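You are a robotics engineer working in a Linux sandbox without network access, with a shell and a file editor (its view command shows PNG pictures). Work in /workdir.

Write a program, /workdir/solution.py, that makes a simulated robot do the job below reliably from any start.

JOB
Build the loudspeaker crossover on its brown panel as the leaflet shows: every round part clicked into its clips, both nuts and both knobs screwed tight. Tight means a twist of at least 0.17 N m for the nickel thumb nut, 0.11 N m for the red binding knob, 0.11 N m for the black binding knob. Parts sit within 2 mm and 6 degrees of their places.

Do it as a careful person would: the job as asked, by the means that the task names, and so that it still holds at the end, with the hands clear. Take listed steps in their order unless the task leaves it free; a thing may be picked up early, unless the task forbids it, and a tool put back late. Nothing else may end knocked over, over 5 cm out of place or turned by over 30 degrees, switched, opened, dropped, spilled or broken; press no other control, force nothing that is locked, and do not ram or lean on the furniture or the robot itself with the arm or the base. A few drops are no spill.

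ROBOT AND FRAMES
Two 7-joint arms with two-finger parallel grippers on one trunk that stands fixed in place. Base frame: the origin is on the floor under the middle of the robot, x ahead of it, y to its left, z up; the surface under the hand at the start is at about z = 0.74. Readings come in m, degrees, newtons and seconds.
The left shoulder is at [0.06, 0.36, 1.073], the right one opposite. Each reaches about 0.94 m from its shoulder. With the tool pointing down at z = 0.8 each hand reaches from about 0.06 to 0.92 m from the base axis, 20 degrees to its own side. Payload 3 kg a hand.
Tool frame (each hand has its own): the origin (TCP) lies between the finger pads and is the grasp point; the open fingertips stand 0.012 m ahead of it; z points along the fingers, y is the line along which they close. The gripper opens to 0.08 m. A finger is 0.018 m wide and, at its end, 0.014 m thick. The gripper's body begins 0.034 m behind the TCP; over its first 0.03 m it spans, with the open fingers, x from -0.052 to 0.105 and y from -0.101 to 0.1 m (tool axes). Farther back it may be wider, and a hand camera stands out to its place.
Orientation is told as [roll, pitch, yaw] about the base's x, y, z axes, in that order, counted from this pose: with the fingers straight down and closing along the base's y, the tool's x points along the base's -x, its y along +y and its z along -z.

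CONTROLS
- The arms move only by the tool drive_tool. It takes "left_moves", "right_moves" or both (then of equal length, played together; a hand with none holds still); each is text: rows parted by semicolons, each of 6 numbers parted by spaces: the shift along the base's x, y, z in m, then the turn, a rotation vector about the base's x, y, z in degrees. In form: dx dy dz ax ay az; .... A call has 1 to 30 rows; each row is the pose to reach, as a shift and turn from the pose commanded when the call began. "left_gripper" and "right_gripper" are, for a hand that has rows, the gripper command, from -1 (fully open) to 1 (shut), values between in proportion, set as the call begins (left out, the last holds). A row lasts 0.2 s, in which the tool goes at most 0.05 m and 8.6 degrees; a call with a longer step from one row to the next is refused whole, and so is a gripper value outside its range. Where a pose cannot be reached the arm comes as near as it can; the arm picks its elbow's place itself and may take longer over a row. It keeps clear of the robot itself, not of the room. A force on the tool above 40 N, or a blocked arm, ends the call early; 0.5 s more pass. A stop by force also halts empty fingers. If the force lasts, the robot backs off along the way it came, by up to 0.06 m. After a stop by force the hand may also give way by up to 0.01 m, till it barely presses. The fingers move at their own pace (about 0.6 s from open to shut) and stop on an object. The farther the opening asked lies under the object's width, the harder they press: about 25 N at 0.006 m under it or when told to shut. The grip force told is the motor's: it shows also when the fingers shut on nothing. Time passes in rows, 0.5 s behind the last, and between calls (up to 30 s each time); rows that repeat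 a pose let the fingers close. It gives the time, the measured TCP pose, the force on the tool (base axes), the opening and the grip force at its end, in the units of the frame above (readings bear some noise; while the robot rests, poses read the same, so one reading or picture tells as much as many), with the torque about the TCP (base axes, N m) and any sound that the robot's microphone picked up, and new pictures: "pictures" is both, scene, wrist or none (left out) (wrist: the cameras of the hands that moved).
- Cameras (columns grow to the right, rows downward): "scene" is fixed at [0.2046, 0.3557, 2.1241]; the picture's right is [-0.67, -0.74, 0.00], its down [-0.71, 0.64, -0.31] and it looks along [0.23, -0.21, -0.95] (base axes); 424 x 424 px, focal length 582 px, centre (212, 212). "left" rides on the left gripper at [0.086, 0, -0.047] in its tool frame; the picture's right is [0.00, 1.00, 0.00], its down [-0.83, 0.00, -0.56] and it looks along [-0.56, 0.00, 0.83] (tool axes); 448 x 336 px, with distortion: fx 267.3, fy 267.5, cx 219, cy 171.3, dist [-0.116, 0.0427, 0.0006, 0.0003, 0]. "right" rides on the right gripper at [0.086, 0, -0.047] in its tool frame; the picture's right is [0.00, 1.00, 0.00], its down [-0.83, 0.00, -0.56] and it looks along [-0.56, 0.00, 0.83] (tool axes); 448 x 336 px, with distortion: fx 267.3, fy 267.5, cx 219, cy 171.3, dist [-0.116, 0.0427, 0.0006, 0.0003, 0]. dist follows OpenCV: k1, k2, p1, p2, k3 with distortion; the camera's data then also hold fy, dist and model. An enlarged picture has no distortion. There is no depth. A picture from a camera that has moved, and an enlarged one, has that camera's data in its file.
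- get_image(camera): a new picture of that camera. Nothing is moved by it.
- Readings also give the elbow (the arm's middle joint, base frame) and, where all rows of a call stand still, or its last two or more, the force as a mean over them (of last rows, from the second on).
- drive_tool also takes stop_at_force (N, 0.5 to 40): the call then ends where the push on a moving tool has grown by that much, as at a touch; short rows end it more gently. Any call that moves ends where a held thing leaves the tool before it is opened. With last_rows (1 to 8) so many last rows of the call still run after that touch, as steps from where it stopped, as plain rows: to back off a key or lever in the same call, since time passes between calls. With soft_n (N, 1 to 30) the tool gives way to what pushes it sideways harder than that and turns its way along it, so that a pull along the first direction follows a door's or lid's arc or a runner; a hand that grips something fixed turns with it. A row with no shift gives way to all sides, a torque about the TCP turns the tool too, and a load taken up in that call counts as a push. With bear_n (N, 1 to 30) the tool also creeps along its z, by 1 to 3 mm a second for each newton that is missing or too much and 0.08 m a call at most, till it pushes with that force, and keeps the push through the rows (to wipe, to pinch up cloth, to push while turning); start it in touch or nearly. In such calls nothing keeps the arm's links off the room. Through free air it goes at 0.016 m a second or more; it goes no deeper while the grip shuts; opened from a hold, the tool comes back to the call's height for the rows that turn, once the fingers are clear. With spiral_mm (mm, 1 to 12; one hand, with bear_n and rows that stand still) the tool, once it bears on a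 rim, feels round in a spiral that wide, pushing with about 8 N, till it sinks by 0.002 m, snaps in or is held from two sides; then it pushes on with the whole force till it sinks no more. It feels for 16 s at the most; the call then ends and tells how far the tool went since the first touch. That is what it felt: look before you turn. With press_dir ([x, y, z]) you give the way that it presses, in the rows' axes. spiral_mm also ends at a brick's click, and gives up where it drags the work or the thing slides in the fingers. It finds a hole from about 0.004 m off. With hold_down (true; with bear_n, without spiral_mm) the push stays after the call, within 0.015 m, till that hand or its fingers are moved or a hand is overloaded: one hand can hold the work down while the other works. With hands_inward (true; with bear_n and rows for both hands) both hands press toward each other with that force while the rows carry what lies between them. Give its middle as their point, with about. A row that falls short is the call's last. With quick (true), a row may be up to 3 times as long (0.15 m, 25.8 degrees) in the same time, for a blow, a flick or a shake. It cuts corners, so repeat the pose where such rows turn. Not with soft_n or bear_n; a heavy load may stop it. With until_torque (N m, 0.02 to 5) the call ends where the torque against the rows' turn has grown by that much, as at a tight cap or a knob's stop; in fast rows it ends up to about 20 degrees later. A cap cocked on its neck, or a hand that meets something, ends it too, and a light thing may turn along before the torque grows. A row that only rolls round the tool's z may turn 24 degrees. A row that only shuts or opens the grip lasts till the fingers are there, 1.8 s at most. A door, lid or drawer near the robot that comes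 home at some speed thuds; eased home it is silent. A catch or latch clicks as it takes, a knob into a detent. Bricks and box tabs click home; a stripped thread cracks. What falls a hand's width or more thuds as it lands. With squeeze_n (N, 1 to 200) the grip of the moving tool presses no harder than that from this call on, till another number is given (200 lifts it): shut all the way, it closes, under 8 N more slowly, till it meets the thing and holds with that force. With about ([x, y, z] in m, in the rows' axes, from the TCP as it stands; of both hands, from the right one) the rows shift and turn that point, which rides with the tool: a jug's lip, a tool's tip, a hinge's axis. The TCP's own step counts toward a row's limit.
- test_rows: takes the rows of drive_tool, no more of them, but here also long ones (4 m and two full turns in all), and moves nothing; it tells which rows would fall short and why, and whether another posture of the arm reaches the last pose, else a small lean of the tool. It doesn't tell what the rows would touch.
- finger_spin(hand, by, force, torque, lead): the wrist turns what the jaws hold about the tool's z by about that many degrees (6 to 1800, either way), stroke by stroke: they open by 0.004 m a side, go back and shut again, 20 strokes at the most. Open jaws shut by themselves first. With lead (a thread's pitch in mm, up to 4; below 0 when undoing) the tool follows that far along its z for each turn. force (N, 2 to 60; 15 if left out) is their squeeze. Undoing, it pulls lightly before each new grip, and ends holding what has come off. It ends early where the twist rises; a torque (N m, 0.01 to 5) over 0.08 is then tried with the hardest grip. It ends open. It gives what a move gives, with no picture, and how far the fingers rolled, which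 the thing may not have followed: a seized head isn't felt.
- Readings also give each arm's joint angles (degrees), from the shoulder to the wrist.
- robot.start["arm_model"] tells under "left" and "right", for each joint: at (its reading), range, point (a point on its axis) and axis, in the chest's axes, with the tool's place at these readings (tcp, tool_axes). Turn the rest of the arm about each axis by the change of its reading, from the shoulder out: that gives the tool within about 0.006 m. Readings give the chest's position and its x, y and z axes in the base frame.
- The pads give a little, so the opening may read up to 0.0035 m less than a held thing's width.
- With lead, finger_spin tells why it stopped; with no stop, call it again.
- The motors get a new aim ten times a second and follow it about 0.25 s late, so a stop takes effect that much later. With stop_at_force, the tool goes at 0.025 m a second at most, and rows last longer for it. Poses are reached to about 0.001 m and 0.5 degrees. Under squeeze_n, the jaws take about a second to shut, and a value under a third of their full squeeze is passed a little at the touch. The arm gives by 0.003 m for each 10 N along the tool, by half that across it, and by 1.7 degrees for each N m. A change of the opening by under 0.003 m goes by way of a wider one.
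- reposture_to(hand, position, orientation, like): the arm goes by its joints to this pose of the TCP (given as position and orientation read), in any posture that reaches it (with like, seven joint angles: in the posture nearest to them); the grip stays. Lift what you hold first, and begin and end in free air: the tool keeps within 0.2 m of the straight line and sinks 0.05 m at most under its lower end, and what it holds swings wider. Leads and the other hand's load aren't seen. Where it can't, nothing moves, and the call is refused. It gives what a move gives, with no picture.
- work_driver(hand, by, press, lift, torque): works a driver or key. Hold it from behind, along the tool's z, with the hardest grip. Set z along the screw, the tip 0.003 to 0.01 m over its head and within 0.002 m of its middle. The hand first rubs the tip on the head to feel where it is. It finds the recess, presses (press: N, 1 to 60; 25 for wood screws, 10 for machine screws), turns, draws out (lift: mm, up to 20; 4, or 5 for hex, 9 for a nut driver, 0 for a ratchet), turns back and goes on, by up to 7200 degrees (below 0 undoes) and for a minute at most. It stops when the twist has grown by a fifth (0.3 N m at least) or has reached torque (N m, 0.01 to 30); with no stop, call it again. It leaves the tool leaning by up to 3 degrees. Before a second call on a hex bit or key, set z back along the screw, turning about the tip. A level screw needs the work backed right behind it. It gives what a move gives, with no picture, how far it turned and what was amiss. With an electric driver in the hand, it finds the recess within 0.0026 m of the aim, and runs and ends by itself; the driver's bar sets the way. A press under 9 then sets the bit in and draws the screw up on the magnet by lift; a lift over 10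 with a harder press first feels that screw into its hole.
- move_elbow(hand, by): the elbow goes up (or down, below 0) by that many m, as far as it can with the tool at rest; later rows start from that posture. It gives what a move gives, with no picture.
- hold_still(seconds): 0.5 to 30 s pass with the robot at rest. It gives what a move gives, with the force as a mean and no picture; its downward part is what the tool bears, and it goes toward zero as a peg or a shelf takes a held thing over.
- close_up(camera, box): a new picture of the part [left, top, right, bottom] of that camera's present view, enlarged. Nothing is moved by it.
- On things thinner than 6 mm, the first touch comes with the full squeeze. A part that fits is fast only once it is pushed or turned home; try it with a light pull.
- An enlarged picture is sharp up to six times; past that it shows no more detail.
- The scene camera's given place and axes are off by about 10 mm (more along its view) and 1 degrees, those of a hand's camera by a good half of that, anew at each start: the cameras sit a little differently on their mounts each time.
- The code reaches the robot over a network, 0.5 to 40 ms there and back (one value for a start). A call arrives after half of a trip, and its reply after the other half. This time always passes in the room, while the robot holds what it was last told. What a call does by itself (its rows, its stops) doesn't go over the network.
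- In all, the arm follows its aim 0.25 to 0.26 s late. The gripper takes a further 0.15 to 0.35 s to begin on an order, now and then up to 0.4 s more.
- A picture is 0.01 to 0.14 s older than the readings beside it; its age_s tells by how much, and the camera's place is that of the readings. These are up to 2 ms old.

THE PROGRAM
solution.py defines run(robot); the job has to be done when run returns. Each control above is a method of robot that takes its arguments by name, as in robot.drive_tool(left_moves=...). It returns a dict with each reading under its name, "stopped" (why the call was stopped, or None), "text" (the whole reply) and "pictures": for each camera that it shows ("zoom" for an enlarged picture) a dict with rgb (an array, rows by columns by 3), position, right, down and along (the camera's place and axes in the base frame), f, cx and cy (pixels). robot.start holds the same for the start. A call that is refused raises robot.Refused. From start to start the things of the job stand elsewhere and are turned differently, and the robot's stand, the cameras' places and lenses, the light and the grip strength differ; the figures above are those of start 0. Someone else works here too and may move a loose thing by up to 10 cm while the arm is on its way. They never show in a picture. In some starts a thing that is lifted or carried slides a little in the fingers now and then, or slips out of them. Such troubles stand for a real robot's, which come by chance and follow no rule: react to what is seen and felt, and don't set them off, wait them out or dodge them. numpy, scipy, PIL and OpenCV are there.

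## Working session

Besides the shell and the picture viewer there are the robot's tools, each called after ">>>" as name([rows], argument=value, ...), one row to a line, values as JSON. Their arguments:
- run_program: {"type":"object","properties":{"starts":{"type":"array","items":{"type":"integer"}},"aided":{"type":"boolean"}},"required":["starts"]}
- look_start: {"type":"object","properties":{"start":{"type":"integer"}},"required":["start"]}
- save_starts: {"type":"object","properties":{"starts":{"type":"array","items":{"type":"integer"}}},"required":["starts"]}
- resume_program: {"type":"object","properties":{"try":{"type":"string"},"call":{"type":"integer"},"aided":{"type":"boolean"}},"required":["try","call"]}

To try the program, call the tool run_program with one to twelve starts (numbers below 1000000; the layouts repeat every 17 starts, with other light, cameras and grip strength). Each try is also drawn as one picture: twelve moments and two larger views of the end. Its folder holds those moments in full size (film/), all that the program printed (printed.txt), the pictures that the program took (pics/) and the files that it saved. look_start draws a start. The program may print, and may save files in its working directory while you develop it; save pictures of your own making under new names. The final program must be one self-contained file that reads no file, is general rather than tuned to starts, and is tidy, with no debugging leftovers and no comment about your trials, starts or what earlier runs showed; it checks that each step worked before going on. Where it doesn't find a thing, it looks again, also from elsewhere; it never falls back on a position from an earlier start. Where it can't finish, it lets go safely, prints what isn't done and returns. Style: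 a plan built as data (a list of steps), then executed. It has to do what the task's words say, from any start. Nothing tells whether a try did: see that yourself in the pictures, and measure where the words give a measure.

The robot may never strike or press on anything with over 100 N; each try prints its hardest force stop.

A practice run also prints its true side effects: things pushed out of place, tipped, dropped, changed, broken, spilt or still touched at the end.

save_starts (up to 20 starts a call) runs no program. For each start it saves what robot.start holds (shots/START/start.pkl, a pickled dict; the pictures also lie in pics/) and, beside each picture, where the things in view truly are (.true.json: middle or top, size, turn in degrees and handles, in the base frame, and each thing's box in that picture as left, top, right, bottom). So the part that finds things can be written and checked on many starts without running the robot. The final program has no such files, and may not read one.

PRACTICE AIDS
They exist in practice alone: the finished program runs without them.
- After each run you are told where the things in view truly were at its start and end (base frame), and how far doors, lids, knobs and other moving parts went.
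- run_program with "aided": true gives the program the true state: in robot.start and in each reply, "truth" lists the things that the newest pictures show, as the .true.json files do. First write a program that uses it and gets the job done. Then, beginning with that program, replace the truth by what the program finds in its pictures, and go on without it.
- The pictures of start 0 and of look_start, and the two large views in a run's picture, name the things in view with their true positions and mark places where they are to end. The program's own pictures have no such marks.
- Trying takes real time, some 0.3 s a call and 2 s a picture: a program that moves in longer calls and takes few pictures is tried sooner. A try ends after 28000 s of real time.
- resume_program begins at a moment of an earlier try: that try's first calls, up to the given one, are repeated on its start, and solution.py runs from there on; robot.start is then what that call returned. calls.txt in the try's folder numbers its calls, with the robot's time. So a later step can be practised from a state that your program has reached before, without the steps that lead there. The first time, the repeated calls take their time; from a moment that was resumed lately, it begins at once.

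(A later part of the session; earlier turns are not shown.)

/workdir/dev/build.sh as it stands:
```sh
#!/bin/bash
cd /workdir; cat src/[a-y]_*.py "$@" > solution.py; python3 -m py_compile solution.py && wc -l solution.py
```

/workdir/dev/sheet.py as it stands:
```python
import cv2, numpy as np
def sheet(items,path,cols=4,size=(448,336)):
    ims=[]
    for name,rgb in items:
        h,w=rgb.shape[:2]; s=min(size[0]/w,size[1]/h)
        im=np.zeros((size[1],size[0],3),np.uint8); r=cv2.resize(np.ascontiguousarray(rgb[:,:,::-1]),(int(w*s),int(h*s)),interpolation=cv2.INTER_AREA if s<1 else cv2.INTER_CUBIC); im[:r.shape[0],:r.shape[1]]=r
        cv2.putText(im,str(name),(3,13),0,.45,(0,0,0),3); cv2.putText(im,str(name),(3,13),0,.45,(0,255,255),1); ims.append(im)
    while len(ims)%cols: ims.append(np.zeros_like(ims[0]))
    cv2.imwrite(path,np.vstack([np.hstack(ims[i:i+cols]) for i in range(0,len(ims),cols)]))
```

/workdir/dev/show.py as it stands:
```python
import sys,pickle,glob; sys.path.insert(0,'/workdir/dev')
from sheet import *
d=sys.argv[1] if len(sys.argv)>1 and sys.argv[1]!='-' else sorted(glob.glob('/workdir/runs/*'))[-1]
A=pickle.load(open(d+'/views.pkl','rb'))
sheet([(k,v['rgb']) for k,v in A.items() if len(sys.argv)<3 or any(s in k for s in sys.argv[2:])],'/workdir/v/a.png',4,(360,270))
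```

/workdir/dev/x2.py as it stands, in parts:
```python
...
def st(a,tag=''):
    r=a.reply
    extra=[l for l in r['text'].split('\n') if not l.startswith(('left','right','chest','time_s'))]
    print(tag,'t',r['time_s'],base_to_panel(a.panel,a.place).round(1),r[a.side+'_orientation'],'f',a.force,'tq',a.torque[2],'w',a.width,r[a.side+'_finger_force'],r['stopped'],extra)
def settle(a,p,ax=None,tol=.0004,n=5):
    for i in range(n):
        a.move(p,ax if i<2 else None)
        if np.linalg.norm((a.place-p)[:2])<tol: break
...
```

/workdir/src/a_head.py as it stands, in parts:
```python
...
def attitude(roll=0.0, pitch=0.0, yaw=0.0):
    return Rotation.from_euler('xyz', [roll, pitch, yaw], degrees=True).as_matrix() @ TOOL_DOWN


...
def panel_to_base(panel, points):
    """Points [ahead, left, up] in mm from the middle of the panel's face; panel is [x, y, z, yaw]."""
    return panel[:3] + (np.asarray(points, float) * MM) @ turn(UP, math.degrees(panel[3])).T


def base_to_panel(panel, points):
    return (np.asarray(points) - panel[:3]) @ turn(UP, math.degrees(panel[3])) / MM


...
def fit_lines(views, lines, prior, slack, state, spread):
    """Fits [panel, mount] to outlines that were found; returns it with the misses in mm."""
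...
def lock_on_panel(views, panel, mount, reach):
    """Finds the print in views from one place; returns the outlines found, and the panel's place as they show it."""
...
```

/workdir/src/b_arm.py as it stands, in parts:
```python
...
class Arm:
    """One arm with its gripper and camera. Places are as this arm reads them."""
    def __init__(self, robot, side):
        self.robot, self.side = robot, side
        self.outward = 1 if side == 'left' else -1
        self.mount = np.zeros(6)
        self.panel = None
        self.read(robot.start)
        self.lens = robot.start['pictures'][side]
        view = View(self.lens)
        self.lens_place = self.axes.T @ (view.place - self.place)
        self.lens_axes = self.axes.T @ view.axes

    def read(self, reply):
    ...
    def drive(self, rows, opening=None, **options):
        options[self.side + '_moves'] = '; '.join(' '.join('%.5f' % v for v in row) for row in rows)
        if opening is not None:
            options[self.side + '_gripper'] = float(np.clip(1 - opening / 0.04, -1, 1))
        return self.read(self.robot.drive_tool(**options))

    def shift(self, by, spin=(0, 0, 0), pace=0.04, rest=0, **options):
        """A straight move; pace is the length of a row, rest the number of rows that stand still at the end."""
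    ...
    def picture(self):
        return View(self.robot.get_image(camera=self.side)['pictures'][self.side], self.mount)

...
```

```bash
cd /workdir; d=$(ls -d runs/* | tail -1); head -n -14 $d/printed.txt | cut -c1-170; python3 dev/show.py
```

```text
left 379 [611.2899 144.6815 754.3561  12.8564  -0.0846  -1.0274   2.8637  -8.4157   0.8293  -0.8038] 379 0.9973614775725593
left 280 [613.39   142.6718 754.2321   0.3286  -0.3688   0.61     4.1762  -8.2636  -6.9299   9.3141] 659 0.9969650986342944
left 362 [610.9932 140.1823 754.3535   0.4649  -2.9559  -1.3257   2.6763  -8.311   -6.4218   9.1511] 1036 0.9797297297297297
left 348 [610.7756 140.0016 754.2307  -0.0085  -3.1165  -1.4466   2.7001  -7.7983  -6.6116   9.4561] 1384 0.9783236994219653
left 338 [611.0094 139.9162 753.9138   1.139   -3.5726  -1.5551   3.0858  -8.0883  -5.4046   8.8258] 1724 0.9634570765661253
left 347 [611.0051 139.9121 754.2983   1.3074  -3.5142  -1.3934   2.8009  -8.2552  -5.5288   8.4792] 2080 0.9461538461538461
left 251 [611.0065 139.9074 754.3148   1.0636  -3.4741  -1.3336   2.7856  -8.0635  -5.7298   8.7071] 2336 0.9511986301369864
down t 27.8 [-123.1  241.9   -0.7] [0.0, 0.0, 17.8] f [-0.1 -0.2 -0.4] tq 0.01 w 0.0339 0.0 None []
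grip t 30.0 [-123.1  241.8   -0.7] [0.0, 0.0, 17.8] f [ 0.4 -0.2  0.2] tq -0.01 w 0.0129 40.2 None []
lift t 31.1 [-122.2  242.3   88.2] [0.0, 0.0, 17.8] f [ 0.8 -0.1 -0.3] tq 0.04 w 0.0129 40.2 None []
over t 37.5 [-64.  -86.1  49.9] [-0.1, -0.2, -90.1] f [ 0.2 -0.4  0. ] tq 0.04 w 0.0129 39.9 None []
touch t 41.1 [-64.9 -86.6  23.7] [0.3, -0.1, -90.0] f [ 0.5  0.  -0.5] tq 0.03 w 0.0129 40.4 stopped in row 15 (left hand): the force on the tool changed by as much as wa
push t 42.0 [-64.9 -86.6  23.7] [0.3, -0.1, -90.1] f [-2.8 -1.5  1.9] tq 0.08 w 0.0129 39.5 None []
push t 42.9 [-64.9 -86.6  23.7] [0.3, -0.2, -90.1] f [-3.5 -1.3  4.6] tq 0.04 w 0.0129 40.0 None []
push t 43.9 [-64.8 -86.6  23.4] [0.4, -0.3, -90.1] f [-5.6  0.2  8.6] tq 0.05 w 0.0129 40.4 None []
push t 44.8 [-64.8 -86.6  23.2] [0.4, -0.3, -90.1] f [-7.3  3.9 12.2] tq 0.02 w 0.0129 40.4 None []
push t 45.7 [-64.9 -86.7  20.9] [0.3, -0.1, -90.1] f [-7.1  3.   8.6] tq 0.06 w 0.0129 39.9 None []
push t 46.6 [-64.9 -86.5  19. ] [0.3, -0.1, -90.1] f [-6.9  3.   9.1] tq 0.01 w 0.0129 40.0 None ['heard: snap']
push t 47.5 [-64.9 -86.5  18.5] [0.4, -0.1, -90.1] f [-7.6  2.8  9.6] tq 0.05 w 0.0129 40.4 None []
push t 48.4 [-64.9 -86.4  18.2] [0.4, -0.1, -90.1] f [-7.1  2.8 11.2] tq -0.02 w 0.0129 39.8 None []
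push t 49.4 [-64.8 -86.5  18.1] [0.4, -0.1, -90.1] f [-9.3  4.3 16.1] tq 0.01 w 0.0129 40.0 None []
push t 50.3 [-64.8 -86.5  18.1] [0.5, -0.1, -90.1] f [-11.8   6.1  21.6] tq 0.05 w 0.0129 39.9 None []
push t 51.2 [-64.7 -86.5  17.9] [0.5, -0.1, -90.1] f [-13.6   7.6  25.3] tq 0.06 w 0.0129 39.8 None []
push t 52.1 [-64.7 -86.5  17.8] [0.5, -0.1, -90.1] f [-13.6   7.5  28.4] tq 0.03 w 0.0129 40.2 None []
push t 53.0 [-64.5 -87.   16.9] [0.5, -0.2, -90.1] f [-13.9   7.   27.1] tq 0.07 w 0.0129 40.4 None []
push t 53.9 [-64.6 -87.1  14.8] [0.2, 0.0, -90.1] f [-12.6   6.   27.1] tq 0.05 w 0.0126 39.8 None []
ease t 54.7 [-64.7 -87.1  14.8] [0.2, 0.1, -90.1] f [-10.2   2.7  18.3] tq 0.06 w 0.0126 40.3 None []
open t 57.4 [-64.8 -87.   15. ] [0.0, 0.1, -90.1] f [-0.2 -0.1  0.4] tq -0.01 w 0.0215 0.1 None []
down t 66.7 [135.4 176.5  12.2] [0.1, 0.0, -47.8] f [-0.1  0.1 -0.5] tq -0.01 w 0.0448 0.0 None []
grip t 68.8 [135.5 176.4  12.2] [0.1, 0.0, -47.8] f [ 0.5  0.2 -0.3] tq -0.02 w 0.023 39.7 None []
lift t 70.1 [136.2 176.4 100.3] [0.1, 0.0, -47.8] f [-1.1 -0.7 -1.5] tq -0.02 w 0.023 39.8 None []
over t 74.3 [-62.1  86.   51.2] [-0.1, 0.1, -90.1] f [-0.1  0.8 -0.6] tq 0.02 w 0.023 39.5 None []
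touch t 77.5 [-61.3  85.3  28.6] [-0.1, 0.0, -90.1] f [-0.3 -1.4 -0.3] tq 0.01 w 0.023 39.4 stopped in row 13 (left hand): the force on the tool changed by as much as was
push t 78.4 [-61.3  85.3  28.5] [0.0, 0.1, -90.1] f [-0.3 -2.4  1.3] tq -0.01 w 0.023 40.1 None []
push t 79.3 [-61.3  84.9  28.1] [0.0, 0.2, -90.1] f [-2.2 -1.5  3.6] tq -0.02 w 0.023 40.1 None []
push t 80.3 [-62.2  85.   24.7] [-0.1, 0.0, -90.2] f [-1.9 -3.4 -0.8] tq -0.03 w 0.023 39.0 None []
push t 81.2 [-62.1  85.   23.4] [-0.1, 0.0, -90.2] f [-2.5 -2.9  1.5] tq -0.03 w 0.023 39.8 None []
push t 82.1 [-62.2  84.9  21.7] [-0.2, -0.1, -89.9] f [-2.9 -3.1  0.7] tq -0.13 w 0.023 39.7 None []
push t 83.0 [-62.4  85.   20.7] [-0.2, 0.0, -89.9] f [-2.4 -3.5  1.9] tq -0.08 w 0.023 39.9 None []
push t 83.9 [-62.5  84.9  19.4] [-0.2, -0.1, -89.9] f [-3.4 -3.7  1.5] tq -0.11 w 0.023 39.8 None ['heard: snap']
push t 84.8 [-62.5  84.9  19.4] [-0.2, -0.1, -89.9] f [-1.3 -2.3  3.6] tq -0.14 w 0.023 39.8 None []
push t 85.8 [-62.5  84.9  19.4] [-0.2, -0.1, -89.9] f [-4.  -2.1  9. ] tq -0.12 w 0.023 40.0 None []
push t 86.7 [-62.5  84.9  19.4] [-0.1, -0.1, -89.9] f [-3.7 -2.1 11.8] tq -0.12 w 0.023 39.8 None []
push t 87.6 [-62.5  84.9  19.4] [-0.1, -0.1, -89.9] f [-5.7 -2.  15.8] tq -0.09 w 0.023 39.5 None []
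push t 88.5 [-62.5  84.9  19.4] [-0.1, -0.1, -89.9] f [-6.8 -1.2 19. ] tq -0.11 w 0.023 39.3 None []
push t 89.5 [-62.5  84.9  19.4] [-0.1, 0.0, -89.9] f [-9.  -0.9 24.6] tq -0.12 w 0.023 39.7 None []
push t 90.4 [-62.5  84.9  19.4] [0.0, 0.0, -89.9] f [-9.6 -0.6 27.2] tq -0.06 w 0.023 39.6 None []
ease t 91.1 [-62.5  84.9  19.4] [0.0, -0.1, -89.9] f [-6.6 -2.2 16.8] tq -0.1 w 0.023 39.0 None []
open t 93.7 [-62.4  85.   19.4] [0.0, -0.1, -89.9] f [1.  0.4 0.4] tq 0.04 w 0.0311 0.0 None []
right 366 [613.1896 143.5925 752.9667 -10.4993   0.5911   1.5665 -13.8713   4.2575  -8.1833  -3.8235] 367 0.9945504087193461
right 289 [615.1172 147.9849 752.8426  -0.7493   3.7493   2.9656 -12.7312   3.6287  -2.7736 -12.1165] 658 0.9924012158054711
right 352 [605.6051 143.0691 752.7548  -0.7116  -1.2153  -4.8605 -17.9433   3.9507  -2.7455 -11.8278] 1032 0.9680232558139535
right 337 [609.1283 139.8576 753.1793  -0.8739  -4.4486  -1.6141 -16.2271   4.3146  -2.7116 -11.6825] 1371 0.9591539022611233
right 325 [608.8573 139.9729 753.3913  -1.822   -4.058   -1.5134 -16.6631   4.9242  -3.5648 -10.8797] 1696 0.9369103773584906
right 330 [608.8644 139.965  753.678   -1.7932  -4.0433  -1.3696 -16.8971   4.8671  -3.545  -11.0455] 2037 0.9332351497299951
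right 278 [608.8639 139.9837 753.709   -2.1445  -4.0343  -1.3285 -16.8631   4.9484  -3.6422 -10.7402] 2321 0.935803532959931
down t 127.0 [-188.4 -133.5   -1.2] [0.1, 0.4, 0.4] f [ 0.3  1.  -0.3] tq 0.04 w 0.0401 0.1 None []
grip t 129.1 [-188.2 -133.7   -1.1] [0.1, 0.3, 0.4] f [-0.6 -1.4 -0.4] tq -0.01 w 0.0187 39.9 None []
lift t 130.3 [-189.5 -134.2   89.1] [0.0, 0.4, 0.4] f [-0.1  0.2 -1.1] tq 0.03 w 0.0187 40.6 None []
over t 134.0 [ 55.7 -60.1  42.3] [-0.4, 0.3, -0.1] f [-0.1 -0.3 -0.8] tq 0.0 w 0.0187 40.0 None []
touch t 136.9 [ 56.  -60.   22.2] [-0.4, 0.2, -0.1] f [0.8 0.4 0.3] tq 0.01 w 0.0187 39.9 stopped in row 12 (right hand): the force on the tool changed by as much as was 
```

View /workdir/v/a.png

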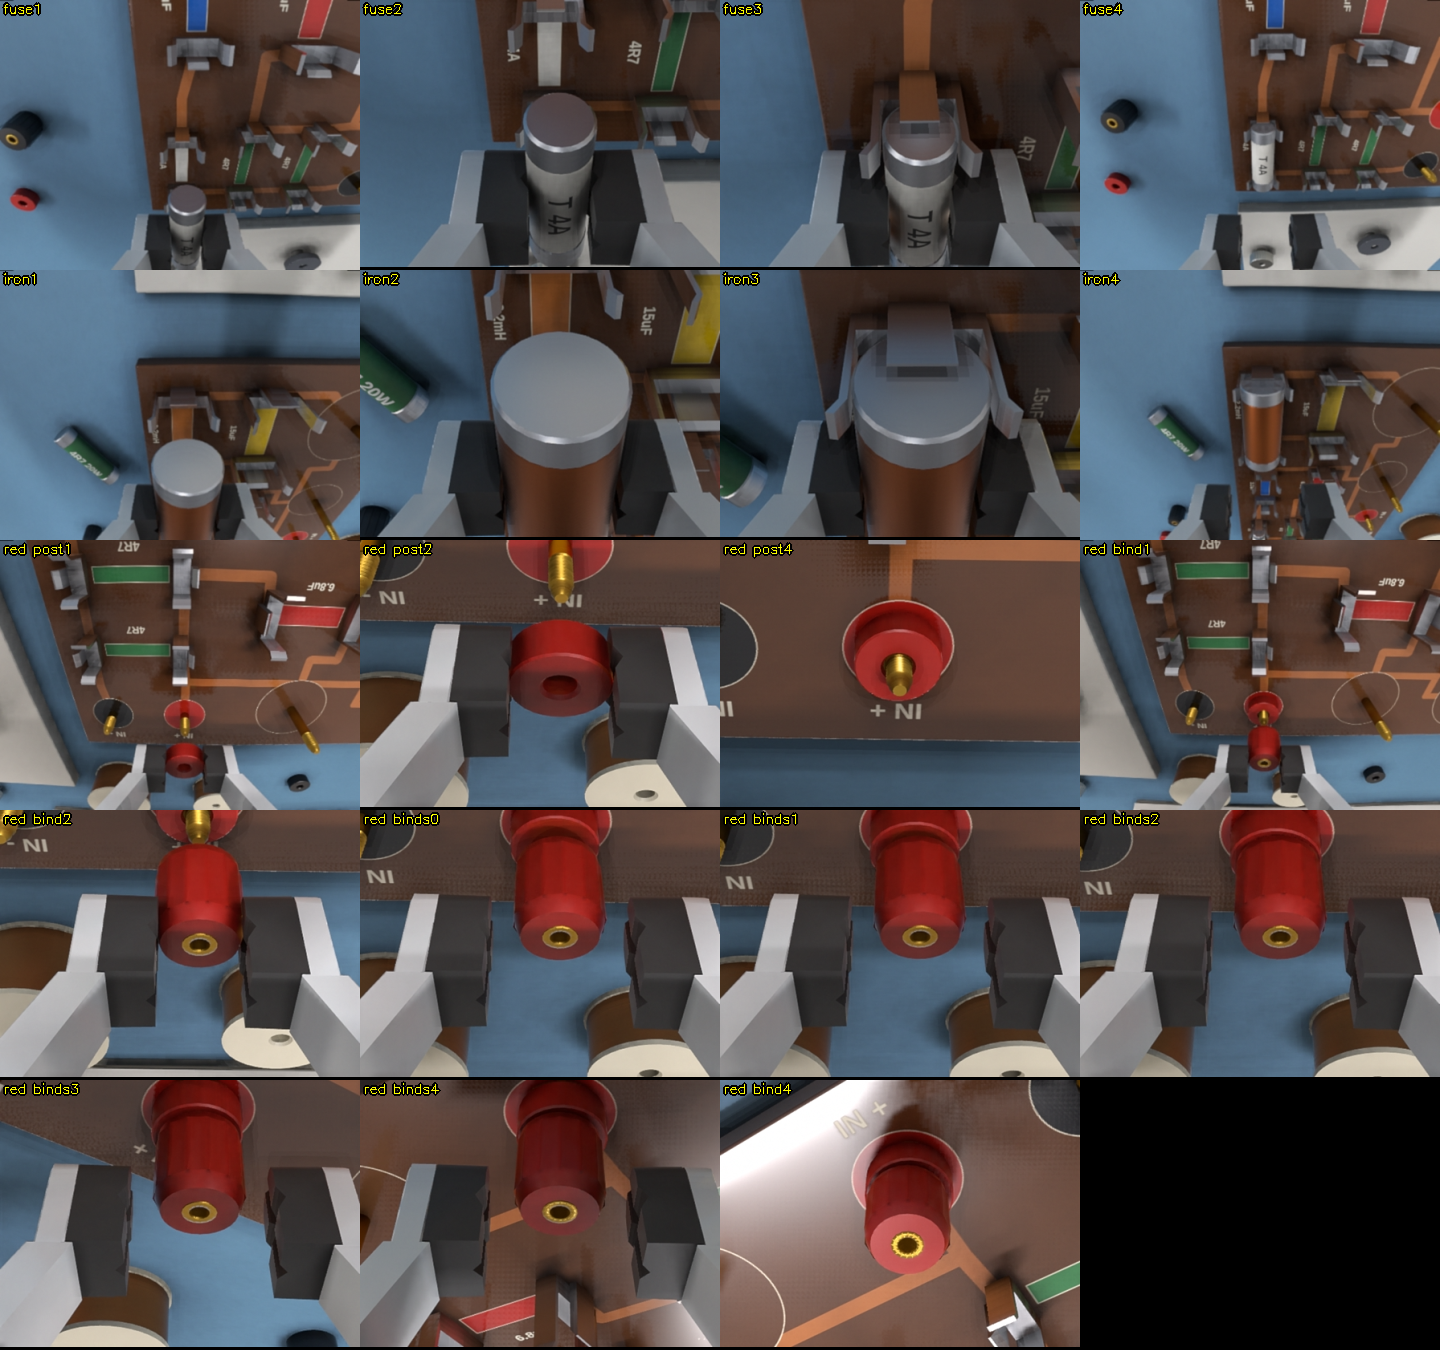

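```bash
cd /workdir; grep -n spin runs/006_start3/calls.txt; python3 - <<'EOF'
s=open('src/b_arm.py').read()
s=s.replace("self.lens = robot.start['pictures'][side]","self.lens = robot.get_image(camera=side)['pictures'][side]")
open('src/b_arm.py','w').write(s)
s=open('dev/x2.py').read()
open('dev/util.py','w').write(s[:s.index('def run')].replace("r['stopped'],extra","(r['stopped'] or '')[:60],[e[:90] for e in extra if 'stopped in' not in e]"))
EOF
cat > dev/x3.py <<'EOF'
def run(robot):
    R=Arm(robot,'right'); R.panel=np.array([.60886,.13998,.7537,-.002]); R.mount=np.array([-4.03,-1.33,-16.86,4.95,-3.64,-10.74])/1000
    print(robot.start['text'])
    def pan():
        v=[R.picture()]; 
        lines,c=lock_on_panel(v,R.panel,R.mount,8); x,m=fit_lines(v,lines,np.r_[R.panel,R.mount],np.r_[.01,.01,.001,.1,1e-7*np.ones(6)],np.r_[R.panel,R.mount],1)
        print('   panel',c,x[:4]*1000)
    pan()
    for k in range(6):
        R.shift([0,0,0],(0,0,120),opening=.027); 
        R.drive([[0]*6],opening=0,squeeze_n=40); st(R,'shut')
        t0=time.time()
        R.drive([[0,0,-.0008*a/360,0,0,-a] for a in range(12,121,12)],until_torque=.06); st(R,'turn'); print(time.time()-t0)
        if R.reply['stopped']: break
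        R.drive([[0]*6],opening=.027)
    print(R.reply['text'])
    for k in range(40):
        R.drive([[0,0,0,0,0,-3]]*3); st(R,'step')
        if k==0: print(R.reply['text'])
        if k%8==7: pan()
    R.read(robot.hold_still(seconds=1)); print(R.reply['text'])
    R.drive([[0]*6],opening=.027); R.shift([0,0,.05])
import time
EOF
dev/build.sh dev/util.py dev/x3.py
```

```text
182:182 212.4 s finger_spin
184:184 262.9 s finger_spin
186:186 313.5 s finger_spin
188:188 374.4 s finger_spin
190:190 441.3 s finger_spin
397 solution.py
```

>>> resume_program(try="runs/006_start3", call=186)

```text
start 3: the program ran to its end; ended at 370 s after 53 calls; force stops 0; side effects: none; picture: runs/007_start3/film.png
truly, at the start (base frame, m): large air coil middle [0.766, 0.025, 0.753], turned -54.0 degrees; clamp disc middle [0.657, -0.063, 0.762], turned -90.0 degrees; small air coil middle [0.777, 0.113, 0.75], turned -155.0 degrees; clamp disc middle [0.657, -0.151, 0.762], turned -90.0 degrees; red post collar middle [0.422, 0.008, 0.744], turned 136.0 degrees; black post collar middle [0.766, 0.195, 0.744], turned 122.0 degrees; green power resistor middle [0.482, 0.198, 0.747], turned -59.0 degrees; blue film capacitor middle [0.601, 0.516, 0.748], turned -24.0 degrees; white speaker fuse middle [0.488, 0.38, 0.747], turned 18.0 degrees; yellow film capacitor middle [0.743, 0.502, 0.753], turned -106.0 degrees; red tweeter capacitor middle [0.813, 0.461, 0.75], turned 122.0 degrees; green power resistor middle [0.54, 0.429, 0.759], turned -145.0 degrees; iron-cored coil middle [0.745, 0.317, 0.764], turned -48.0 degrees; nickel thumb nut middle [0.546, -0.087, 0.759], turned 171.0 degrees; nickel thumb nut middle [0.795, -0.126, 0.747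], turned 147.0 degrees; red binding knob middle [0.529, -0.218, 0.749], turned -125.0 degrees
truly, at the end (base frame, m): large air coil middle [0.766, 0.025, 0.753], turned -54.0 degrees; clamp disc middle [0.657, -0.063, 0.762], turned -90.0 degrees; small air coil middle [0.777, 0.113, 0.75], turned -155.0 degrees; clamp disc middle [0.657, -0.151, 0.762], turned -90.0 degrees; red post collar middle [0.664, 0.078, 0.758], turned 131.0 degrees; black post collar middle [0.766, 0.195, 0.744], turned 122.0 degrees; green power resistor middle [0.482, 0.198, 0.747], turned -59.0 degrees; blue film capacitor middle [0.601, 0.516, 0.748], turned -24.0 degrees; white speaker fuse middle [0.545, 0.053, 0.766], turned -91.0 degrees; yellow film capacitor middle [0.743, 0.502, 0.753], turned -106.0 degrees; red tweeter capacitor middle [0.813, 0.461, 0.75], turned 122.0 degrees; green power resistor middle [0.54, 0.429, 0.759], turned -145.0 degrees; iron-cored coil middle [0.549, 0.225, 0.771], turned -91.0 degrees; nickel thumb nut middle [0.546, -0.087, 0.759], turned 172.0 degrees; nickel thumb nut middle [0.795, -0.126, 0.747], turned 147.0 degrees; red binding knob middle [0.665, 0.078, 0.771], turned -149.0 degrees
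  0.4] tq 0.14 w 0.0157 39.7  []
   panel 100 [608.13   137.9501 753.6858 -11.3549]
step t 349.0 [ 57.6 -61.2  34.7] [1.5, -0.7, 41.2] f [ 2.7 -0.2  0.4] tq 0.07 w 0.0158 39.7  []
step t 350.1 [ 57.9 -61.4  35. ] [1.4, -0.6, 38.2] f [ 2.  -3.4 -0.6] tq 0.06 w 0.0158 40.2  []
step t 351.2 [ 57.8 -61.5  35. ] [1.2, -0.7, 35.1] f [ 3.  -1.5 -0.4] tq 0.09 w 0.0162 39.7  []
step t 352.4 [ 57.6 -61.8  35. ] [1.1, -0.8, 32.4] f [ 2.5 -1.2  0.2] tq 0.19 w 0.0162 39.5  []
step t 353.5 [ 57.9 -61.7  35. ] [1.1, -0.8, 29.5] f [ 3.2 -1.3 -0.8] tq 0.22 w 0.0162 39.4  []
step t 354.6 [ 58.  -61.6  35. ] [1.3, -0.7, 26.2] f [ 2.8 -4.3  1.7] tq 0.1 w 0.0159 40.0  []
step t 355.7 [ 58.1 -61.6  35. ] [1.1, -0.7, 23.5] f [ 0.7 -2.1  0.7] tq 0.19 w 0.0159 39.8  []
step t 356.8 [ 57.9 -61.8  35. ] [1.4, -1.0, 20.2] f [ 3.1 -2.1  0.5] tq 0.18 w 0.0159 40.1  []
   panel 135 [607.9887 137.984  753.9411 -11.0589]
step t 358.1 [ 58.2 -61.8  35. ] [1.5, -0.4, 17.4] f [ 1.1 -2.8 -0.1] tq 0.1 w 0.016 40.2  []
step t 359.2 [ 58.3 -61.9  35. ] [1.3, -0.5, 14.1] f [ 1.1 -2.7  0.8] tq 0.11 w 0.016 40.4  []
step t 360.3 [ 58.4 -61.9  35. ] [1.1, -0.5, 11.1] f [ 1.7 -2.7  0. ] tq 0.05 w 0.0159 39.9  []
step t 361.4 [ 58.2 -61.9  35. ] [1.3, -0.7, 7.9] f [ 1.8 -1.7 -0.5] tq 0.08 w 0.0158 40.1  []
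step t 362.5 [ 58.5 -62.1  35. ] [1.1, -0.6, 5.1] f [ 1.3 -2.1  0.4] tq 0.0 w 0.0162 40.1  []
step t 363.6 [ 58.2 -62.3  35. ] [1.4, -0.7, 2.0] f [ 1.3 -5.4 -0.3] tq 0.13 w 0.0161 40.1  []
step t 364.8 [ 58.3 -62.3  35. ] [1.2, -0.8, -0.8] f [ 0.9 -5.7  0.1] tq 0.16 w 0.0161 40.3  []
step t 365.9 [ 57.9 -62.4  35. ] [1.2, -0.9, -3.8] f [ 0.3 -2.7  0.2] tq 0.15 w 0.0162 39.7  []
   panel 146 [608.2016 137.9126 753.7887 -12.0459]
time_s: 367.5
left_position: [0.4513, 0.5014, 1.0499]
left_orientation: [-0.1, 0.0, 0.2]
left_wrist_force: [-0.6, 0.0, -0.3]
left_mean force: [-0.3, -0.17, -0.09]
left_torque: [-0.01, 0.0, 0.0]
left_grip_width: 0.0309
left_finger_force: 0.0
left_joint angles: [-26.1, -21.6, 6.0, 144.5, 2.7, 57.0, -21.8]
left_elbow: [0.0267, 0.3359, 1.3963]
right_position: [0.6665, 0.0775, 0.7887]
right_orientation: [1.1, -0.9, -4.0]
right_wrist_force: [0.7, -2.3, 1.0]
right_mean force: [1.39, -2.7, 0.42]
right_torque: [-0.09, 0.0, 0.1]
right_grip_width: 0.0162
right_finger_force: 40.1
right_joint angles: [35.2, 56.3, 0.7, 74.1, -0.4, 48.2, 39.9]
right_elbow: [0.3126, -0.1827, 1.1784]
chest position: [0.0, -0.0003, 1.0731]
chest axes: [[1.0, 0.0, 0.0], [0.0, 1.0, 0.0001], [0.0, -0.0001, 1.0]]
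```

```bash
cd /workdir; d=$(ls -d runs/* | tail -1); echo $d; grep -v -e '^left' -e '^chest' -e 'elbow' $d/printed.txt | head -n -20 | cut -c1-170
```

```text
runs/007_start3
time_s: 314.9
right_position: [0.6655, 0.0781, 0.7879]
right_orientation: [1.3, -0.9, -1.4]
right_wrist_force: [0.3, 0.0, 1.2]
right_mean force: [-0.03, 0.0, -0.18]
right_torque: [-0.02, 0.01, -0.01]
right_grip_width: 0.0267
right_finger_force: 0.1
right_joint angles: [34.6, 56.3, 1.6, 74.3, -1.1, 47.8, 37.6]
fingers rolled: 720.0
strokes: 5
   panel 151 [608.7384 138.3636 753.8462  -4.4574]
shut t 319.9 [ 57.3 -61.1  34.6] [1.5, -0.7, 118.4] f [ 0.  -0.1  0.2] tq -0.05 w 0.0162 39.6  []
turn t 320.7 [ 57.3 -61.   34.6] [1.3, -0.6, 116.2] f [-0.2  0.4  0.9] tq 0.11 w 0.0161 40.2 stopped in row 2 (right hand): the torque grew by the amount []
1.2256176471710205
time_s: 320.7
right_position: [0.666, 0.0789, 0.7883]
right_orientation: [1.3, -0.6, 116.2]
right_wrist_force: [-0.2, 0.4, 0.9]
right_torque: [-0.02, -0.01, 0.11]
right_grip_width: 0.0161
right_finger_force: 40.2
right_joint angles: [21.0, 60.7, 21.9, 69.5, -22.4, 55.1, -70.4]
right joints allow a turn about the tool's z of: [210.0, -150.0]
stopped in row 2 (right hand): the torque grew by the amount asked; the commanded pose is now the measured one
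step t 321.8 [ 57.3 -61.   34.6] [1.3, -0.6, 113.1] f [-0.1 -0.7  0.3] tq 0.06 w 0.0161 40.3  []
time_s: 321.8
right_position: [0.666, 0.0789, 0.7883]
right_orientation: [1.3, -0.6, 113.1]
right_wrist_force: [-0.1, -0.7, 0.3]
right_mean force: [0.24, 0.12, -0.27]
right_torque: [0.0, 0.03, 0.06]
right_grip_width: 0.0161
right_finger_force: 40.3
right_joint angles: [21.3, 60.5, 21.4, 69.6, -21.8, 54.9, -67.6]
right joints allow a turn about the tool's z of: [210.0, -150.0]
step t 322.9 [ 57.3 -61.   34.6] [1.3, -0.6, 110.2] f [0.1 1.  0.1] tq 0.05 w 0.0161 40.3  []
step t 324.1 [ 57.4 -61.   34.6] [1.3, -0.6, 107.2] f [0.3 0.4 0.1] tq 0.03 w 0.0161 40.2  []
step t 325.2 [ 57.4 -61.   34.6] [1.2, -0.6, 104.0] f [-0.6  0.   0. ] tq 0.11 w 0.0161 39.7  []
step t 326.3 [ 57.2 -61.1  34.6] [1.1, -0.6, 101.2] f [ 2.2  0.6 -1. ] tq 0.11 w 0.0161 40.1  []
step t 327.4 [ 57.2 -61.   34.6] [1.2, -0.7, 98.4] f [3.1 1.5 0. ] tq 0.2 w 0.0161 39.6  []
step t 328.5 [ 57.  -61.3  34.6] [1.1, -0.7, 95.3] f [3.3 1.3 0.2] tq 0.19 w 0.0162 39.9  []
step t 329.6 [ 57.  -61.2  34.5] [1.2, -0.7, 92.5] f [ 1.4 -1.1  2.5] tq 0.17 w 0.0162 40.0  []
   panel 93 [608.3857 137.7095 754.0678  -8.5473]
step t 330.9 [ 56.9 -61.   34.5] [1.2, -0.7, 89.5] f [0.8 0.  0.6] tq 0.17 w 0.0159 40.1  []
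step t 332.0 [ 56.9 -61.2  34.5] [1.1, -0.7, 86.4] f [-1.8 -0.9  0.8] tq 0.18 w 0.016 40.0  []
step t 333.1 [ 57.  -61.2  34.6] [1.5, -0.6, 83.3] f [-1.1  0.3 -0.1] tq 0.15 w 0.0159 39.8  []
step t 334.2 [ 57.  -61.3  34.6] [1.5, -0.6, 80.3] f [-1.2 -2.2  1.1] tq 0.16 w 0.0159 39.7  []
step t 335.4 [ 57.1 -61.   34.6] [1.5, -0.6, 77.3] f [ 0.2 -0.7  1. ] tq 0.08 w 0.0159 40.6  []
step t 336.5 [ 57.1 -61.1  34.6] [1.3, -0.7, 73.9] f [ 3.1  1.2 -0.3] tq 0.05 w 0.0158 40.2  []
step t 337.6 [ 57.3 -61.   34.6] [1.3, -0.7, 70.9] f [ 1.9  0.2 -0.3] tq 0.05 w 0.0159 40.0  []
step t 338.7 [ 57.2 -61.4  34.6] [1.2, -0.8, 68.2] f [4.3 1.7 0.5] tq 0.02 w 0.016 40.1  []
   panel 105 [608.3824 137.8115 753.8803  -9.2483]
step t 340.0 [ 57.2 -61.4  34.7] [1.3, -0.7, 65.3] f [-0.4 -0.8  0.9] tq 0.13 w 0.016 40.0  []
step t 341.1 [ 57.2 -61.6  34.6] [1.3, -0.7, 62.3] f [-1.9 -3.2  0.4] tq 0.24 w 0.016 39.8  []
step t 342.2 [ 57.3 -61.2  34.6] [1.3, -0.6, 59.2] f [ 0.2 -2.8  0.9] tq 0.08 w 0.0158 39.9  []
step t 343.3 [ 57.3 -61.   34.7] [1.3, -0.6, 56.4] f [ 1.3 -0.4  0.2] tq 0.19 w 0.0157 39.9  []
step t 344.4 [ 57.  -61.4  34.7] [1.2, -0.7, 53.3] f [ 2.8 -0.6 -0.5] tq 0.18 w 0.0157 39.8  []
step t 345.6 [ 56.9 -61.5  34.7] [1.1, -0.6, 50.4] f [ 1.2 -0.3 -0.3] tq 0.15 w 0.0158 40.2  []
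step t 346.7 [ 57.2 -61.3  34.7] [1.1, -0.7, 47.3] f [ 0.9 -0.8 -0.6] tq 0.12 w 0.0158 39.9  []
step t 347.8 [ 57.5 -61.   34.7] [1.0, -0.6, 44.1] f [ 0.7 -2.   0.4] tq 0.14 w 0.0157 39.7  []
   panel 100 [608.13   137.9501 753.6858 -11.3549]
step t 349.0 [ 57.6 -61.2  34.7] [1.5, -0.7, 41.2] f [ 2.7 -0.2  0.4] tq 0.07 w 0.0158 39.7  []
step t 350.1 [ 57.9 -61.4  35. ] [1.4, -0.6, 38.2] f [ 2.  -3.4 -0.6] tq 0.06 w 0.0158 40.2  []
step t 351.2 [ 57.8 -61.5  35. ] [1.2, -0.7, 35.1] f [ 3.  -1.5 -0.4] tq 0.09 w 0.0162 39.7  []
step t 352.4 [ 57.6 -61.8  35. ] [1.1, -0.8, 32.4] f [ 2.5 -1.2  0.2] tq 0.19 w 0.0162 39.5  []
step t 353.5 [ 57.9 -61.7  35. ] [1.1, -0.8, 29.5] f [ 3.2 -1.3 -0.8] tq 0.22 w 0.0162 39.4  []
step t 354.6 [ 58.  -61.6  35. ] [1.3, -0.7, 26.2] f [ 2.8 -4.3  1.7] tq 0.1 w 0.0159 40.0  []
step t 355.7 [ 58.1 -61.6  35. ] [1.1, -0.7, 23.5] f [ 0.7 -2.1  0.7] tq 0.19 w 0.0159 39.8  []
```

```bash
cd /workdir; cat > dev/x3.py <<'EOF'
def run(robot):
    R=Arm(robot,'right'); R.panel=np.array([.6087,.1384,.7537,-.0045]); R.mount=np.array([-4.03,-1.33,-16.86,4.95,-3.64,-10.74])/1000
    def tr():
        r=robot.close_up(camera='right',box=[180,230,260,290])
        return [(t['centre'],t['yaw'],t['tilt']) for t in r['truth'] if t['name'].startswith(('red bind','crossover'))]
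    def s(tag): print(tag,R.reply['time_s'],base_to_panel(R.panel,R.place).round(1),R.reply['right_orientation'],R.force,R.torque[2],R.width,R.reply['right_finger_force'],bool(R.reply['stopped']),tr(),[l for l in R.reply['text'].split('\n') if 'heard' in l])
    s('start')
    R.drive([[0]*6],opening=.027); s('open')
    z=28.
    for k in range(14):
        R.shift([0,0,0],(0,0,0)) if k==0 else None
        n=math.ceil((150-R.reply['right_orientation'][2])/24); a=150-R.reply['right_orientation'][2]
        R.drive([[0,0,0,0,0,a*(i+1)/n] for i in range(n)])
        settle(R,panel_to_base(R.panel,[56,-60,z]),attitude(0,0,150),n=2)
        R.drive([[0]*6],opening=0); s('shut')
        R.drive([[0,0,-.0008*a/360,0,0,-a] for a in range(20,221,20)],until_torque=.1); s('turn'); z-=.8*220/360
        if R.reply['stopped']: break
        R.drive([[0]*6],opening=.027)
    for k in range(20):
        R.drive([[0,0,0,0,0,-3]]*2); s('step')
    R.drive([[0]*6],opening=.027); s('open'); R.shift([0,0,.05])
EOF
dev/build.sh dev/util.py dev/x3.py
```

```text
395 solution.py
```

>>> resume_program(try="runs/006_start3", call=181, aided=true)

```text
start 3: the program ran to its end; ended at 276 s after 126 calls; force stops 0; side effects: none; picture: runs/008_start3/film.png
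truly, at the start (base frame, m): large air coil middle [0.766, 0.025, 0.753], turned -54.0 degrees; clamp disc middle [0.657, -0.063, 0.762], turned -90.0 degrees; small air coil middle [0.777, 0.113, 0.75], turned -155.0 degrees; clamp disc middle [0.657, -0.151, 0.762], turned -90.0 degrees; red post collar middle [0.422, 0.008, 0.744], turned 136.0 degrees; black post collar middle [0.766, 0.195, 0.744], turned 122.0 degrees; green power resistor middle [0.482, 0.198, 0.747], turned -59.0 degrees; blue film capacitor middle [0.601, 0.516, 0.748], turned -24.0 degrees; white speaker fuse middle [0.488, 0.38, 0.747], turned 18.0 degrees; yellow film capacitor middle [0.743, 0.502, 0.753], turned -106.0 degrees; red tweeter capacitor middle [0.813, 0.461, 0.75], turned 122.0 degrees; green power resistor middle [0.54, 0.429, 0.759], turned -145.0 degrees; iron-cored coil middle [0.745, 0.317, 0.764], turned -48.0 degrees; nickel thumb nut middle [0.546, -0.087, 0.759], turned 171.0 degrees; nickel thumb nut middle [0.795, -0.126, 0.747], turned 147.0 degrees; red binding knob middle [0.529, -0.218, 0.749], turned -125.0 degrees
truly, at the end (base frame, m): large air coil middle [0.766, 0.025, 0.753], turned -54.0 degrees; clamp disc middle [0.657, -0.063, 0.762], turned -90.0 degrees; small air coil middle [0.777, 0.113, 0.75], turned -155.0 degrees; clamp disc middle [0.657, -0.151, 0.762], turned -90.0 degrees; red post collar middle [0.664, 0.077, 0.758], turned 132.0 degrees; black post collar middle [0.766, 0.195, 0.744], turned 122.0 degrees; green power resistor middle [0.482, 0.198, 0.747], turned -59.0 degrees; blue film capacitor middle [0.601, 0.516, 0.748], turned -24.0 degrees; white speaker fuse middle [0.544, 0.053, 0.766], turned -91.0 degrees;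 yellow film capacitor middle [0.743, 0.502, 0.753], turned -106.0 degrees; red tweeter capacitor middle [0.813, 0.461, 0.75], turned 122.0 degrees; green power resistor middle [0.54, 0.429, 0.759], turned -145.0 degrees; iron-cored coil middle [0.549, 0.225, 0.771], turned -91.0 degrees; nickel thumb nut middle [0.546, -0.087, 0.759], turned 172.0 degrees; nickel thumb nut middle [0.795, -0.126, 0.747], turned 147.0 degrees; red binding knob middle [0.664, 0.077, 0.771], turned -143.0 degrees
 [([0.665, 0.078, 0.771], -138.0, 0)] []
step 257.0 [ 56.4 -60.7  22.8] [0.0, -0.2, -34.2] [-2.8 -2.2  0.8] 0.22 0.0166 40.1 False [([0.665, 0.078, 0.771], -139.0, 0)] []
step 257.9 [ 56.3 -60.6  22.8] [0.2, -0.3, -37.3] [ 0.6  0.9 -0.4] 0.16 0.0167 39.7 False [([0.665, 0.078, 0.771], -140.0, 0)] []
step 258.8 [ 56.5 -60.9  22.8] [0.1, -0.3, -40.2] [-5.1 -3.2  2.4] 0.16 0.0167 39.8 False [([0.665, 0.078, 0.771], -140.0, 0)] []
step 259.8 [ 56.4 -61.2  22.8] [0.0, -0.3, -43.3] [ 1.2 -0.3 -0.1] 0.14 0.017 40.3 False [([0.664, 0.077, 0.771], -141.0, 0)] []
step 260.7 [ 56.8 -61.   22.9] [-0.1, -0.3, -46.3] [-1.5 -2.8 -0.7] 0.18 0.0172 40.4 False [([0.665, 0.078, 0.771], -141.0, 0)] []
step 261.7 [ 56.8 -60.8  22.9] [0.3, -0.3, -49.2] [ 1.7 -2.4  0.1] 0.16 0.0172 39.7 False [([0.665, 0.078, 0.771], -141.0, 0)] []
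step 262.6 [ 56.6 -60.7  22.9] [0.2, -0.3, -52.2] [ 1.3 -0.2  0.5] 0.11 0.0172 39.7 False [([0.665, 0.078, 0.771], -141.0, 0)] []
step 263.6 [ 56.6 -60.7  22.9] [0.1, -0.4, -55.1] [-1.3 -0.9  0.5] 0.01 0.0172 39.9 False [([0.665, 0.078, 0.771], -142.0, 0)] []
step 264.5 [ 56.6 -61.   22.9] [0.0, -0.4, -58.5] [ 2.6  1.1 -0.9] 0.12 0.0169 40.0 False [([0.665, 0.078, 0.771], -142.0, 0)] []
step 265.4 [ 56.3 -60.8  22.9] [0.2, -0.3, -61.3] [1.7 0.6 0.1] 0.13 0.0169 39.5 False [([0.665, 0.078, 0.771], -142.0, 0)] []
step 266.4 [ 56.  -60.6  22.9] [0.1, -0.3, -64.3] [0.5 0.1 0.4] 0.05 0.0171 39.9 False [([0.664, 0.077, 0.771], -142.0, 0)] []
step 267.3 [ 56.1 -61.   22.9] [0.3, -0.5, -67.5] [-5.6 -1.1  1.6] 0.02 0.017 40.0 False [([0.664, 0.077, 0.771], -142.0, 0)] []
step 268.3 [ 56.1 -61.   22.9] [0.1, -0.1, -70.5] [-4.  -3.4  2.3] 0.12 0.0166 40.4 False [([0.664, 0.077, 0.771], -142.0, 0)] []
step 269.2 [ 56.1 -61.2  22.9] [0.0, -0.1, -73.1] [-4.7 -3.1  0.2] 0.06 0.0165 40.1 False [([0.664, 0.077, 0.771], -142.0, 0)] []
step 270.2 [ 56.  -60.8  22.9] [0.1, -0.2, -76.2] [ 0.3 -3.1  1. ] 0.17 0.0166 40.0 False [([0.664, 0.077, 0.771], -142.0, 0)] []
step 271.1 [ 55.9 -60.7  23. ] [0.3, -0.3, -79.1] [-3.7 -2.4 -0.4] 0.13 0.0167 40.0 False [([0.664, 0.077, 0.771], -142.0, 0)] []
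step 272.1 [ 55.9 -60.7  23. ] [0.2, -0.3, -82.0] [-3.  -0.8 -0.5] 0.23 0.0168 40.8 False [([0.664, 0.077, 0.771], -143.0, 0)] []
step 273.0 [ 55.9 -60.5  23. ] [0.0, -0.3, -84.8] [-4.2 -1.4 -1.1] 0.11 0.0168 40.1 False [([0.664, 0.077, 0.771], -143.0, 0)] []
open 274.6 [ 56.  -60.4  23.1] [0.1, -0.3, -84.9] [1.1 2.  0.4] 0.02 0.0266 0.1 False [([0.664, 0.077, 0.771], -143.0, 0)] []
```

```bash
cd /workdir; d=$(ls -d runs/* | tail -1); echo $d; head -n -11 $d/printed.txt | cut -c1-170
```

```text
runs/008_start3
start 162.1 [ 56.3 -59.2  38.8] [0.2, -0.2, 0.3] [2.8 0.2 2.1] 0.06 0.0162 40.1 False [([0.666, 0.079, 0.777], -124.0, 0)] []
open 163.6 [ 56.1 -59.5  38.1] [0.2, -0.2, 0.3] [ 0.2 -0.1 -0.9] 0.02 0.027 0.1 False [([0.666, 0.079, 0.777], -124.0, 0)] []
shut 168.2 [ 56.2 -60.   27.7] [0.0, 0.0, 150.1] [-0.6  1.3  0.5] -0.03 0.0173 39.7 False [([0.665, 0.078, 0.777], -124.0, 0)] []
turn 171.1 [ 56.5 -61.6  26.9] [0.1, -0.3, -70.6] [-2.7 -6.   0.5] 0.02 0.0173 40.1 False [([0.665, 0.077, 0.776], 15.0, 0)] []
shut 177.1 [ 55.  -60.1  27. ] [0.0, -0.2, 150.2] [-0.3 -0.5  0.1] -0.02 0.0173 40.1 False [([0.665, 0.077, 0.776], 15.0, 0)] []
turn 179.8 [ 56.3 -62.7  26.4] [-0.1, -0.3, -70.7] [ 1.3 -5.8  0.3] 0.0 0.0173 39.8 False [([0.664, 0.077, 0.776], 155.0, 0)] []
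shut 186.4 [ 55.3 -60.8  27.2] [0.5, 0.1, 150.1] [-0.1 -1.   1. ] 0.0 0.0172 39.8 False [([0.664, 0.077, 0.776], 154.0, 0)] []
turn 189.2 [ 56.  -61.6  26.5] [0.3, -0.2, -70.0] [ 3.1 -1.2  0.4] -0.02 0.0172 40.0 False [([0.664, 0.077, 0.775], -66.0, 0)] []
shut 195.7 [ 56.5 -60.8  26.2] [-0.1, 0.2, 150.1] [ 0.2 -2.1 -0.2] -0.01 0.0167 40.3 False [([0.665, 0.077, 0.775], -66.0, 0)] []
turn 198.4 [ 56.  -60.2  25.5] [-0.3, 0.0, -70.0] [-2.8 -2.7  0.2] 0.03 0.0167 40.0 False [([0.665, 0.077, 0.774], 75.0, 0)] []
shut 205.4 [ 55.9 -60.3  25.7] [0.2, 0.4, 149.7] [-0.9 -1.4  0.1] 0.0 0.017 39.9 False [([0.665, 0.078, 0.774], 75.0, 0)] []
turn 208.1 [ 56.6 -61.1  25.3] [0.1, 0.3, -70.6] [-2.  -2.7  0.7] 0.0 0.017 39.8 False [([0.665, 0.078, 0.774], -145.0, 0)] []
shut 214.5 [ 55.9 -60.3  25.8] [0.1, -0.4, 149.9] [0.  0.2 0.6] 0.01 0.0168 40.3 False [([0.665, 0.078, 0.774], -145.0, 0)] []
turn 217.2 [ 56.1 -61.4  25.5] [0.2, -0.3, -70.4] [-2.1 -4.7  0.6] -0.04 0.0168 39.8 False [([0.664, 0.077, 0.773], -6.0, 0)] []
shut 224.0 [ 55.7 -60.9  25.5] [0.1, 0.1, 150.1] [-0.3 -0.4  0.7] -0.03 0.0165 40.0 False [([0.664, 0.077, 0.773], -6.0, 0)] []
turn 226.7 [ 55.9 -61.2  24.9] [0.0, 0.3, -70.3] [-1.4 -2.7  1.6] -0.03 0.0165 40.0 False [([0.664, 0.077, 0.773], 134.0, 0)] []
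shut 233.2 [ 55.3 -60.5  23.9] [0.2, 0.3, 150.1] [-1.1 -2.3  1.5] 0.03 0.0168 39.8 False [([0.664, 0.077, 0.773], 134.0, 0)] []
turn 236.0 [ 56.1 -61.5  23.2] [0.1, 0.1, -70.8] [-2.8 -5.3  0.2] 0.0 0.0168 40.0 False [([0.664, 0.077, 0.772], -87.0, 0)] []
shut 242.8 [ 56.  -60.1  24.7] [-0.1, 0.0, 150.2] [-2.5  0.2  0.2] 0.0 0.0167 40.3 False [([0.665, 0.078, 0.772], -88.0, 0)] []
turn 245.5 [ 56.5 -60.6  24.2] [-0.1, -0.2, -70.1] [-1.8 -2.9 -0.8] 0.01 0.0167 39.7 False [([0.665, 0.078, 0.771], 51.0, 0)] []
shut 251.6 [ 56.1 -60.3  23.7] [0.3, -0.1, 149.8] [ 0.3  0.6 -0.2] -0.01 0.0172 40.0 False [([0.665, 0.078, 0.771], 51.0, 0)] []
turn 254.1 [ 56.4 -60.5  23.2] [0.2, -0.2, -25.3] [ 0.7 -0.5 -1.2] 0.02 0.017 39.8 True [([0.665, 0.078, 0.771], -133.0, 0)] []
step 255.1 [ 56.4 -60.5  23.2] [0.2, -0.2, -28.1] [-3.1 -1.3  1.5] 0.09 0.0167 39.9 False [([0.665, 0.078, 0.771], -136.0, 0)] []
step 256.0 [ 56.4 -60.5  23.2] [0.1, -0.2, -30.9] [-4.9 -2.3  2.4] 0.16 0.0167 39.8 False [([0.665, 0.078, 0.771], -138.0, 0)] []
step 257.0 [ 56.4 -60.7  22.8] [0.0, -0.2, -34.2] [-2.8 -2.2  0.8] 0.22 0.0166 40.1 False [([0.665, 0.078, 0.771], -139.0, 0)] []
step 257.9 [ 56.3 -60.6  22.8] [0.2, -0.3, -37.3] [ 0.6  0.9 -0.4] 0.16 0.0167 39.7 False [([0.665, 0.078, 0.771], -140.0, 0)] []
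step 258.8 [ 56.5 -60.9  22.8] [0.1, -0.3, -40.2] [-5.1 -3.2  2.4] 0.16 0.0167 39.8 False [([0.665, 0.078, 0.771], -140.0, 0)] []
step 259.8 [ 56.4 -61.2  22.8] [0.0, -0.3, -43.3] [ 1.2 -0.3 -0.1] 0.14 0.017 40.3 False [([0.664, 0.077, 0.771], -141.0, 0)] []
step 260.7 [ 56.8 -61.   22.9] [-0.1, -0.3, -46.3] [-1.5 -2.8 -0.7] 0.18 0.0172 40.4 False [([0.665, 0.078, 0.771], -141.0, 0)] []
step 261.7 [ 56.8 -60.8  22.9] [0.3, -0.3, -49.2] [ 1.7 -2.4  0.1] 0.16 0.0172 39.7 False [([0.665, 0.078, 0.771], -141.0, 0)] []
step 262.6 [ 56.6 -60.7  22.9] [0.2, -0.3, -52.2] [ 1.3 -0.2  0.5] 0.11 0.0172 39.7 False [([0.665, 0.078, 0.771], -141.0, 0)] []
step 263.6 [ 56.6 -60.7  22.9] [0.1, -0.4, -55.1] [-1.3 -0.9  0.5] 0.01 0.0172 39.9 False [([0.665, 0.078, 0.771], -142.0, 0)] []
```

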